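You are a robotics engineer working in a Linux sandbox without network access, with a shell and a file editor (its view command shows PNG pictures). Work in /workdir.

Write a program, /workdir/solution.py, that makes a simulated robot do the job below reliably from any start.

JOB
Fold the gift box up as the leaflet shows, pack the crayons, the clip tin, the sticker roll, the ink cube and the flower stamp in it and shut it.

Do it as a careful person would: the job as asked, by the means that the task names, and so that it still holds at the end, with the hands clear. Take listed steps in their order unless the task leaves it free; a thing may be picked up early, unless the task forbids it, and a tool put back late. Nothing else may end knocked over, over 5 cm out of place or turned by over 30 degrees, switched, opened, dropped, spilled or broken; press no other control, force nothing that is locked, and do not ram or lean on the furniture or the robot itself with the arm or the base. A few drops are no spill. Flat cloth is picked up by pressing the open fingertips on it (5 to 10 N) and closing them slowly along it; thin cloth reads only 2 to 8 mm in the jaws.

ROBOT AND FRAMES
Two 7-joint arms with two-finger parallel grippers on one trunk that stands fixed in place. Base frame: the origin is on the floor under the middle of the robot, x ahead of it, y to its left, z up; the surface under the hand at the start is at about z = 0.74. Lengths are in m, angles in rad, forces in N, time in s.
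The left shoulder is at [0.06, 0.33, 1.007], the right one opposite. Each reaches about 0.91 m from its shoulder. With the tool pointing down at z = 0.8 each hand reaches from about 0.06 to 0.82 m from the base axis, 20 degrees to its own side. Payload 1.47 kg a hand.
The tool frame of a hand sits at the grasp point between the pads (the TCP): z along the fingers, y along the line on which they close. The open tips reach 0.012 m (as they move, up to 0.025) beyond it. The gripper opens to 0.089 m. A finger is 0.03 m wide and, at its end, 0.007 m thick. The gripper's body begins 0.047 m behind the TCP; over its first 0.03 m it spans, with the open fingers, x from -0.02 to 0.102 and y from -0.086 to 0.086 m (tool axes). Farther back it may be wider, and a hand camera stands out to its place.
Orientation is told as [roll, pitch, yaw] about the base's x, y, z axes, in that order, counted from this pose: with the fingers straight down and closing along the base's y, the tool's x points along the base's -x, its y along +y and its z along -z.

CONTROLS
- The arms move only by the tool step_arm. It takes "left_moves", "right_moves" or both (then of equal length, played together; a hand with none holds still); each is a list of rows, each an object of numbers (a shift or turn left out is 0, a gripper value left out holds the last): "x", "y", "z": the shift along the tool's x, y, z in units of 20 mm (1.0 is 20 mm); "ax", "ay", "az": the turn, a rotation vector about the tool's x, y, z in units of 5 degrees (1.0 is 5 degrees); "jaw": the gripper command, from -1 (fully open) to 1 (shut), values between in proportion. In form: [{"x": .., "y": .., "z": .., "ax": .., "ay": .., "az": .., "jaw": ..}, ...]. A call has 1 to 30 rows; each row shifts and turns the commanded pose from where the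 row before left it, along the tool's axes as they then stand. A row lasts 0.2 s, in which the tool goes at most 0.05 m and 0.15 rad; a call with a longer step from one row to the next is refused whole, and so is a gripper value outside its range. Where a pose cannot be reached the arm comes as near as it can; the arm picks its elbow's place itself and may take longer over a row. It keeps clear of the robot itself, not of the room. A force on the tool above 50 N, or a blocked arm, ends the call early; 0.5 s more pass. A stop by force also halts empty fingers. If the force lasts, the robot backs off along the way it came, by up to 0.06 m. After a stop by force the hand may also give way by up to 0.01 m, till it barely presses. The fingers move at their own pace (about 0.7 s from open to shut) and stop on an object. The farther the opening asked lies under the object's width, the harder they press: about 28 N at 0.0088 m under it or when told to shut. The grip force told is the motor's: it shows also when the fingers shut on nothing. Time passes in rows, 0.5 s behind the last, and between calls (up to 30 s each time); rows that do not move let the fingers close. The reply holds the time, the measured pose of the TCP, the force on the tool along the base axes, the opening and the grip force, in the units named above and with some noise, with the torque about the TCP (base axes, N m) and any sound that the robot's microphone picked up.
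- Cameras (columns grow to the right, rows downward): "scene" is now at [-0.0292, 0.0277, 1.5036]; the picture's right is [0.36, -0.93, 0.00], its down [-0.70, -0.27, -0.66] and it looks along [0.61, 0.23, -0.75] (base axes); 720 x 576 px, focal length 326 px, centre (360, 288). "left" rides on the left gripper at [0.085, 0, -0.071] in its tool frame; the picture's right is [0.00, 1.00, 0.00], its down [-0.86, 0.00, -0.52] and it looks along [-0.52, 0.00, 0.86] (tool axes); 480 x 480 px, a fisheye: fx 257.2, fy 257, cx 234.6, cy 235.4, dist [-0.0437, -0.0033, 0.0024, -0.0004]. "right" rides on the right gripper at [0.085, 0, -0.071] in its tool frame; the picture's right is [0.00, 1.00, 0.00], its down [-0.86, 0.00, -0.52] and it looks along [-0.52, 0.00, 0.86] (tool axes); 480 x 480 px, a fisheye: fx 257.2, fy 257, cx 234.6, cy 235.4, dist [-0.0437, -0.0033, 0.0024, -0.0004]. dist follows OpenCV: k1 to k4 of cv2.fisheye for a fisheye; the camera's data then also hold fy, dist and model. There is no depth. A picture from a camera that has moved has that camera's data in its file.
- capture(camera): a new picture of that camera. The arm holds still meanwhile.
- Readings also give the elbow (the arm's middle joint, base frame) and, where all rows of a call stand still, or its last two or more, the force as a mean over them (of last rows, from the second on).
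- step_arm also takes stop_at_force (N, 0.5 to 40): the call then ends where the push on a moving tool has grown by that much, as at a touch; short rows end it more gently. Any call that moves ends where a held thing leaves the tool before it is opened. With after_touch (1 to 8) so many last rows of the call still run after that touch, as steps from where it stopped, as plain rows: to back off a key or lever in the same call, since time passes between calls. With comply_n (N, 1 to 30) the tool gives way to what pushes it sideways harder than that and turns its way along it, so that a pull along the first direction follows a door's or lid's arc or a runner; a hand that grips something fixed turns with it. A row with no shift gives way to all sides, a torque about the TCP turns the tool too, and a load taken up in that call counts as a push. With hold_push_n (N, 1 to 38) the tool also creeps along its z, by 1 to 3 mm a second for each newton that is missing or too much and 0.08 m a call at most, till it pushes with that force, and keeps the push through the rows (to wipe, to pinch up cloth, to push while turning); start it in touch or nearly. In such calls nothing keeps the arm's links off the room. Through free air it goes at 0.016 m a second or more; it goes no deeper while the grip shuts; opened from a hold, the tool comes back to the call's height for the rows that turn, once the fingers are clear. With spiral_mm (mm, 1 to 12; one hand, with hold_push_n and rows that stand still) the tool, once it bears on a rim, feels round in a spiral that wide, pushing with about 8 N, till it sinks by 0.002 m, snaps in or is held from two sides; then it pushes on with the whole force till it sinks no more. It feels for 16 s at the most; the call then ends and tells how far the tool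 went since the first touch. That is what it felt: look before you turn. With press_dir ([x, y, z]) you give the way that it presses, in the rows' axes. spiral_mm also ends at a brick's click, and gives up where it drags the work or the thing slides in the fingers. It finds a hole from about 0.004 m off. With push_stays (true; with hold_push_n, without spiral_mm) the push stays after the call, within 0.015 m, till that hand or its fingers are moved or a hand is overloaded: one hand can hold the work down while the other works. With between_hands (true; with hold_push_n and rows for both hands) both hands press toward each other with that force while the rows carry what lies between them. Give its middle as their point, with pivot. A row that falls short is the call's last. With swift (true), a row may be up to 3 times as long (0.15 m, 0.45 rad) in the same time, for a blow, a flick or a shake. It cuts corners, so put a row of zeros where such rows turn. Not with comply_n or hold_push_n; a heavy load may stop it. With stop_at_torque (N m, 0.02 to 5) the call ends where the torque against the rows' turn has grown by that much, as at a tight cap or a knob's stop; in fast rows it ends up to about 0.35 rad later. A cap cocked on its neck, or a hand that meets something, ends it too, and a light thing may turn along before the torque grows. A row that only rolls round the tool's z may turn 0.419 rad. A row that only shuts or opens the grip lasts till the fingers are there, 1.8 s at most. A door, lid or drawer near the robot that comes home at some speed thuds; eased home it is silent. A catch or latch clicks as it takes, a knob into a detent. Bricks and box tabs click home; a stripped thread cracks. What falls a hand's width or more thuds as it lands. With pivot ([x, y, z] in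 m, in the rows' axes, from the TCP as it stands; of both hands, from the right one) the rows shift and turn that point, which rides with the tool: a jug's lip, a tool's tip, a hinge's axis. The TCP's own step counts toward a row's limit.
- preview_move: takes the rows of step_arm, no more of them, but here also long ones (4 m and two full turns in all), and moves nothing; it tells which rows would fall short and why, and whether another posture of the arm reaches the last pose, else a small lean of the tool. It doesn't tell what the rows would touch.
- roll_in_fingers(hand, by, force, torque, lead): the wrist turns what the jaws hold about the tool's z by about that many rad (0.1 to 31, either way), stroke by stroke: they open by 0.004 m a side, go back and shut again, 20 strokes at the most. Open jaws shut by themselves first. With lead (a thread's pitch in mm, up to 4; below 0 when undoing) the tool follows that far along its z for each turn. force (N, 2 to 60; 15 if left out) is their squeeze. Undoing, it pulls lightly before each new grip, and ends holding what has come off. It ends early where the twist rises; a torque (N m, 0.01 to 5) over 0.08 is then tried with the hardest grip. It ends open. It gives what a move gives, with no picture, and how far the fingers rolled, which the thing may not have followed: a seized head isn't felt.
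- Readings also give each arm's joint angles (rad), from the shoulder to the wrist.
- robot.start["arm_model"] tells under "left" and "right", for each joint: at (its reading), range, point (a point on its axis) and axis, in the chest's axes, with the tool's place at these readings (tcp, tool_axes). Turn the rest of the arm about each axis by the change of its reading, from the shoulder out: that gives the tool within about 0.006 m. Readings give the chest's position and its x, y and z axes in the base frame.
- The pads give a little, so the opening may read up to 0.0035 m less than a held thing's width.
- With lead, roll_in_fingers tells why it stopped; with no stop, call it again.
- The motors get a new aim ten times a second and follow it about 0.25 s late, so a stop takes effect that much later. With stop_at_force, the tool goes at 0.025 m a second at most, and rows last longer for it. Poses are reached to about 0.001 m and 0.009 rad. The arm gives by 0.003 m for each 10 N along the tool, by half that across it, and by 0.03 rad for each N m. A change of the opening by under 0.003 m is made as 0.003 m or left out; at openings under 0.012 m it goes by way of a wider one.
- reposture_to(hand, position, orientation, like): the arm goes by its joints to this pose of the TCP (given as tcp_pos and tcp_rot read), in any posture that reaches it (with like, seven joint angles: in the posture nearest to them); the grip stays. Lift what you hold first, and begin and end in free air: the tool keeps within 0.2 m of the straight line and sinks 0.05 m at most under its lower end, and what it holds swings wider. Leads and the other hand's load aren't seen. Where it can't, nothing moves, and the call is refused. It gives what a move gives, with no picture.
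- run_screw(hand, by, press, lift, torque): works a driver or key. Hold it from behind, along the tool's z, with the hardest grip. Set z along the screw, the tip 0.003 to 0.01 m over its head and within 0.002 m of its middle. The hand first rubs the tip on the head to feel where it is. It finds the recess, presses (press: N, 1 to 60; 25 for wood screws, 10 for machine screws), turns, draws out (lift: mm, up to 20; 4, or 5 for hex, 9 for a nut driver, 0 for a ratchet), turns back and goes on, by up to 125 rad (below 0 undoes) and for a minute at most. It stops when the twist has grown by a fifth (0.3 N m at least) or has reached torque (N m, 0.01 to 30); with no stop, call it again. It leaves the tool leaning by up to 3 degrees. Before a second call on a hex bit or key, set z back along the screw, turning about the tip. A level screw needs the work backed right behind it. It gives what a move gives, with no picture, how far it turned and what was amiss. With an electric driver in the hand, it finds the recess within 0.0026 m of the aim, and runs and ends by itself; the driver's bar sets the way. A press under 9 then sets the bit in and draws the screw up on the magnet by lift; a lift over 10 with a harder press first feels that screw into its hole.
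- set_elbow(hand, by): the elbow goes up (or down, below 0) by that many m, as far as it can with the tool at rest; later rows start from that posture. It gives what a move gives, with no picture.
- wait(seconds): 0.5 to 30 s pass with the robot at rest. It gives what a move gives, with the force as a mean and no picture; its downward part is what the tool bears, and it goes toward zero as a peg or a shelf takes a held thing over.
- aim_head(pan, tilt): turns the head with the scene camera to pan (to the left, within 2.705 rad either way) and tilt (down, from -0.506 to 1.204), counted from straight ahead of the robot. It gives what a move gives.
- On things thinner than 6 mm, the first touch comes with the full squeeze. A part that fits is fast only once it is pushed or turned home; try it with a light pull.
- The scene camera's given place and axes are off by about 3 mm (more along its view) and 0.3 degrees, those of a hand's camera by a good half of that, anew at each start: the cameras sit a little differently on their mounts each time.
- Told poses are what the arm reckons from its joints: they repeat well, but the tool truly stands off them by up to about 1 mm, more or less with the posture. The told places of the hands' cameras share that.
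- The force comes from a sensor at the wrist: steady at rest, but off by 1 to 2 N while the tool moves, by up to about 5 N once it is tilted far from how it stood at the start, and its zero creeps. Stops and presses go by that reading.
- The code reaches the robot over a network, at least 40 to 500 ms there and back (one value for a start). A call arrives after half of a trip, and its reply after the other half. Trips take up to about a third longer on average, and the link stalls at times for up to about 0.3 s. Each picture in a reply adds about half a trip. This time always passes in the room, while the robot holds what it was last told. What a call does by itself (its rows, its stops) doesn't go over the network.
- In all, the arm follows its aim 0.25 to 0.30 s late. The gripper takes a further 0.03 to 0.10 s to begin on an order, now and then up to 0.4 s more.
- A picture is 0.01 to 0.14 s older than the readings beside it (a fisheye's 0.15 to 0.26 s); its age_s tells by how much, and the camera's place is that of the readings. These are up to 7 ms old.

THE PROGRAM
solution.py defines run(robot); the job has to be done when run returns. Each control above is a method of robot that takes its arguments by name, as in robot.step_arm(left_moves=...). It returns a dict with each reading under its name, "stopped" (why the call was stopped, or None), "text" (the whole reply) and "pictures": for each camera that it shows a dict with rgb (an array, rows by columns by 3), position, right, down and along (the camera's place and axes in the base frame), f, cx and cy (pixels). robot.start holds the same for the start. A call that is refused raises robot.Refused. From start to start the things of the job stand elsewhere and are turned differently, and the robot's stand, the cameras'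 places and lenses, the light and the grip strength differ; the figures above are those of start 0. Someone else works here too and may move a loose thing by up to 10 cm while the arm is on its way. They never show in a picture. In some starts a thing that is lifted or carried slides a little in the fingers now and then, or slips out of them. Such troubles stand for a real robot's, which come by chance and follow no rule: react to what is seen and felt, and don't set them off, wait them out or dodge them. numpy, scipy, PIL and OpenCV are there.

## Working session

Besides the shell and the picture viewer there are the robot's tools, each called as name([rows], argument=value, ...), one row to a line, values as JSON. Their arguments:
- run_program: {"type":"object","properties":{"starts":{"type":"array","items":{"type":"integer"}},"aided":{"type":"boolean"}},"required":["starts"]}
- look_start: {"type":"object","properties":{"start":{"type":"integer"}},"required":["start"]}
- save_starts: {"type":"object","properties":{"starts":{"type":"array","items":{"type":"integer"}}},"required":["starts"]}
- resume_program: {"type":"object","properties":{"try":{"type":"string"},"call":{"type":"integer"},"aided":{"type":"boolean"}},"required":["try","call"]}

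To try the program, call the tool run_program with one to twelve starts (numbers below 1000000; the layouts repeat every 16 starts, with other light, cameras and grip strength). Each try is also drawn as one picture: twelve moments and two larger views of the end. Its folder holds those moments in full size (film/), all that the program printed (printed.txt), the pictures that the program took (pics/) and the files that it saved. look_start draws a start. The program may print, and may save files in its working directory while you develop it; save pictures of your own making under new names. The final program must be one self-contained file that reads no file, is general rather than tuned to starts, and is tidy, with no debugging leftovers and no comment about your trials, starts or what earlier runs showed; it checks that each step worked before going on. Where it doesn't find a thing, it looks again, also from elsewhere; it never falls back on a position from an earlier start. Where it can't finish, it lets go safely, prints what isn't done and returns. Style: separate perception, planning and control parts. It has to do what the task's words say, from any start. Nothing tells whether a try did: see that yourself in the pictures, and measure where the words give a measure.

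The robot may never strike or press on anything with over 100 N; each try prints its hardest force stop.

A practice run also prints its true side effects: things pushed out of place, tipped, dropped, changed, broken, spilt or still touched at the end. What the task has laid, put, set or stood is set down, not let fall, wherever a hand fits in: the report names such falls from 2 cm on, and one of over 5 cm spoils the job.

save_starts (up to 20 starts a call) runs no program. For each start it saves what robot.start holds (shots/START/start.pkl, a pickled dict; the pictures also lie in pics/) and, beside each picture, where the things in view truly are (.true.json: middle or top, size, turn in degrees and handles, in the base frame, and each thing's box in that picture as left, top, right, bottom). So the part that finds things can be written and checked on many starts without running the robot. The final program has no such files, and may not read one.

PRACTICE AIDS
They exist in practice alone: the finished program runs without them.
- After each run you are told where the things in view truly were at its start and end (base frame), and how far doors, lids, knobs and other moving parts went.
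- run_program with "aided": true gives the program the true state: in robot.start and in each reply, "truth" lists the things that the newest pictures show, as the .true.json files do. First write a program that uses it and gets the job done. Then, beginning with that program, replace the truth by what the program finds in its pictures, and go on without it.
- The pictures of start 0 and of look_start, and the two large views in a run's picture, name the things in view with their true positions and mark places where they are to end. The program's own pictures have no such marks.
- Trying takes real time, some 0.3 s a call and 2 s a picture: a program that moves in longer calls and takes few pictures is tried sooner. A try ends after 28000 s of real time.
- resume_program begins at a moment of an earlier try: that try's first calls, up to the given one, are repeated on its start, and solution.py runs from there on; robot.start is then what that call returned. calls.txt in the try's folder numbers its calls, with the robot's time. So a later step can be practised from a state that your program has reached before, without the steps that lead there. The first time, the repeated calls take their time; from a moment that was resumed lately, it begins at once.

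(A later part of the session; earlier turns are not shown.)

View /workdir/tmp/m1026.png

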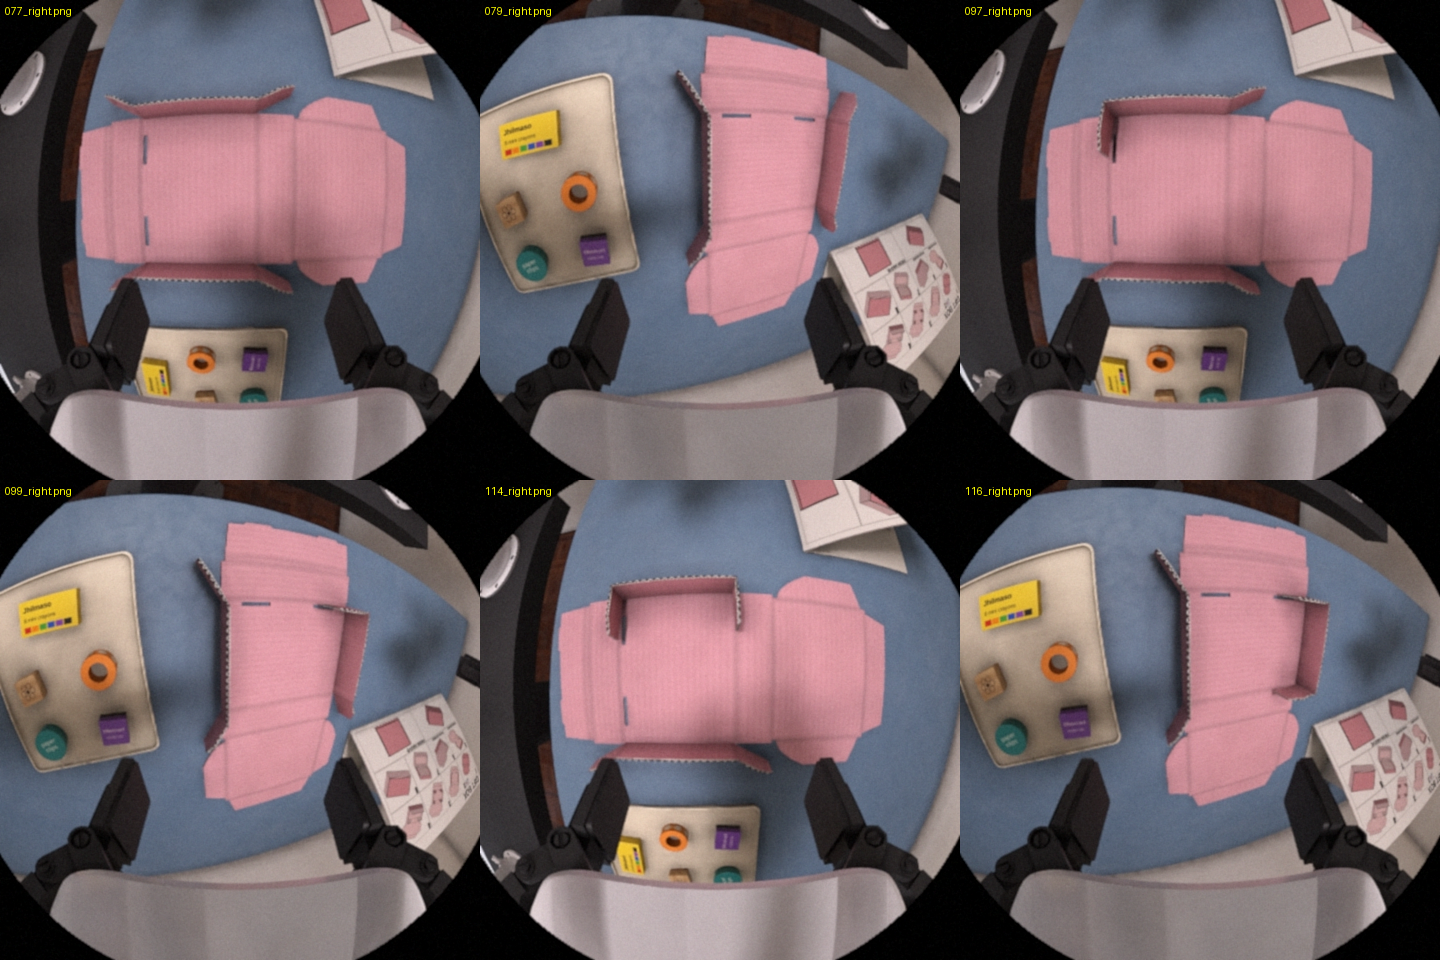

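```bash
cd /workdir; python3 -m py_compile solution.py && echo compiles; for d in runs/091_* runs/092_*; do cmp -s $d/solution.py solution.py && echo -n "same " || echo -n "DIFF "; echo "$d: $(tail -1 $d/printed.txt) [$(grep -c Trouble $d/printed.txt) retries]"; done; grep -n -E "open\(|pickle|truth|imwrite|\.save\(" solution.py
```

```text
compiles
same runs/091_start1012: The box is folded, packed and shut. [0 retries]
same runs/091_start1013: The box is folded, packed and shut. [0 retries]
same runs/091_start1014: The box is folded, packed and shut. [0 retries]
same runs/091_start1015: The box is folded, packed and shut. [0 retries]
same runs/091_start1016: The box is folded, packed and shut. [0 retries]
same runs/091_start1017: The box is folded, packed and shut. [0 retries]
same runs/091_start1018: The box is folded, packed and shut. [0 retries]
same runs/091_start1019: The box is folded, packed and shut. [0 retries]
same runs/091_start1020: The box is folded, packed and shut. [0 retries]
same runs/091_start1021: The box is folded, packed and shut. [0 retries]
same runs/091_start1022: The box is folded, packed and shut. [0 retries]
same runs/091_start1023: The box is folded, packed and shut. [0 retries]
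same runs/092_start1024: The box is folded, packed and shut. [0 retries]
same runs/092_start1025: The box is folded, packed and shut. [0 retries]
same runs/092_start1026: The box is folded, packed and shut. [1 retries]
same runs/092_start1027: The box is folded, packed and shut. [0 retries]
same runs/092_start2000: The box is folded, packed and shut. [0 retries]
same runs/092_start2001: The box is folded, packed and shut. [0 retries]
same runs/092_start2002: The box is folded, packed and shut. [0 retries]
same runs/092_start2003: The box is folded, packed and shut. [0 retries]
same runs/092_start2005: The box is folded, packed and shut. [0 retries]
same runs/092_start2009: The box is folded, packed and shut. [0 retries]
same runs/092_start2011: The box is folded, packed and shut. [0 retries]
same runs/092_start2014: The box is folded, packed and shut. [0 retries]
```

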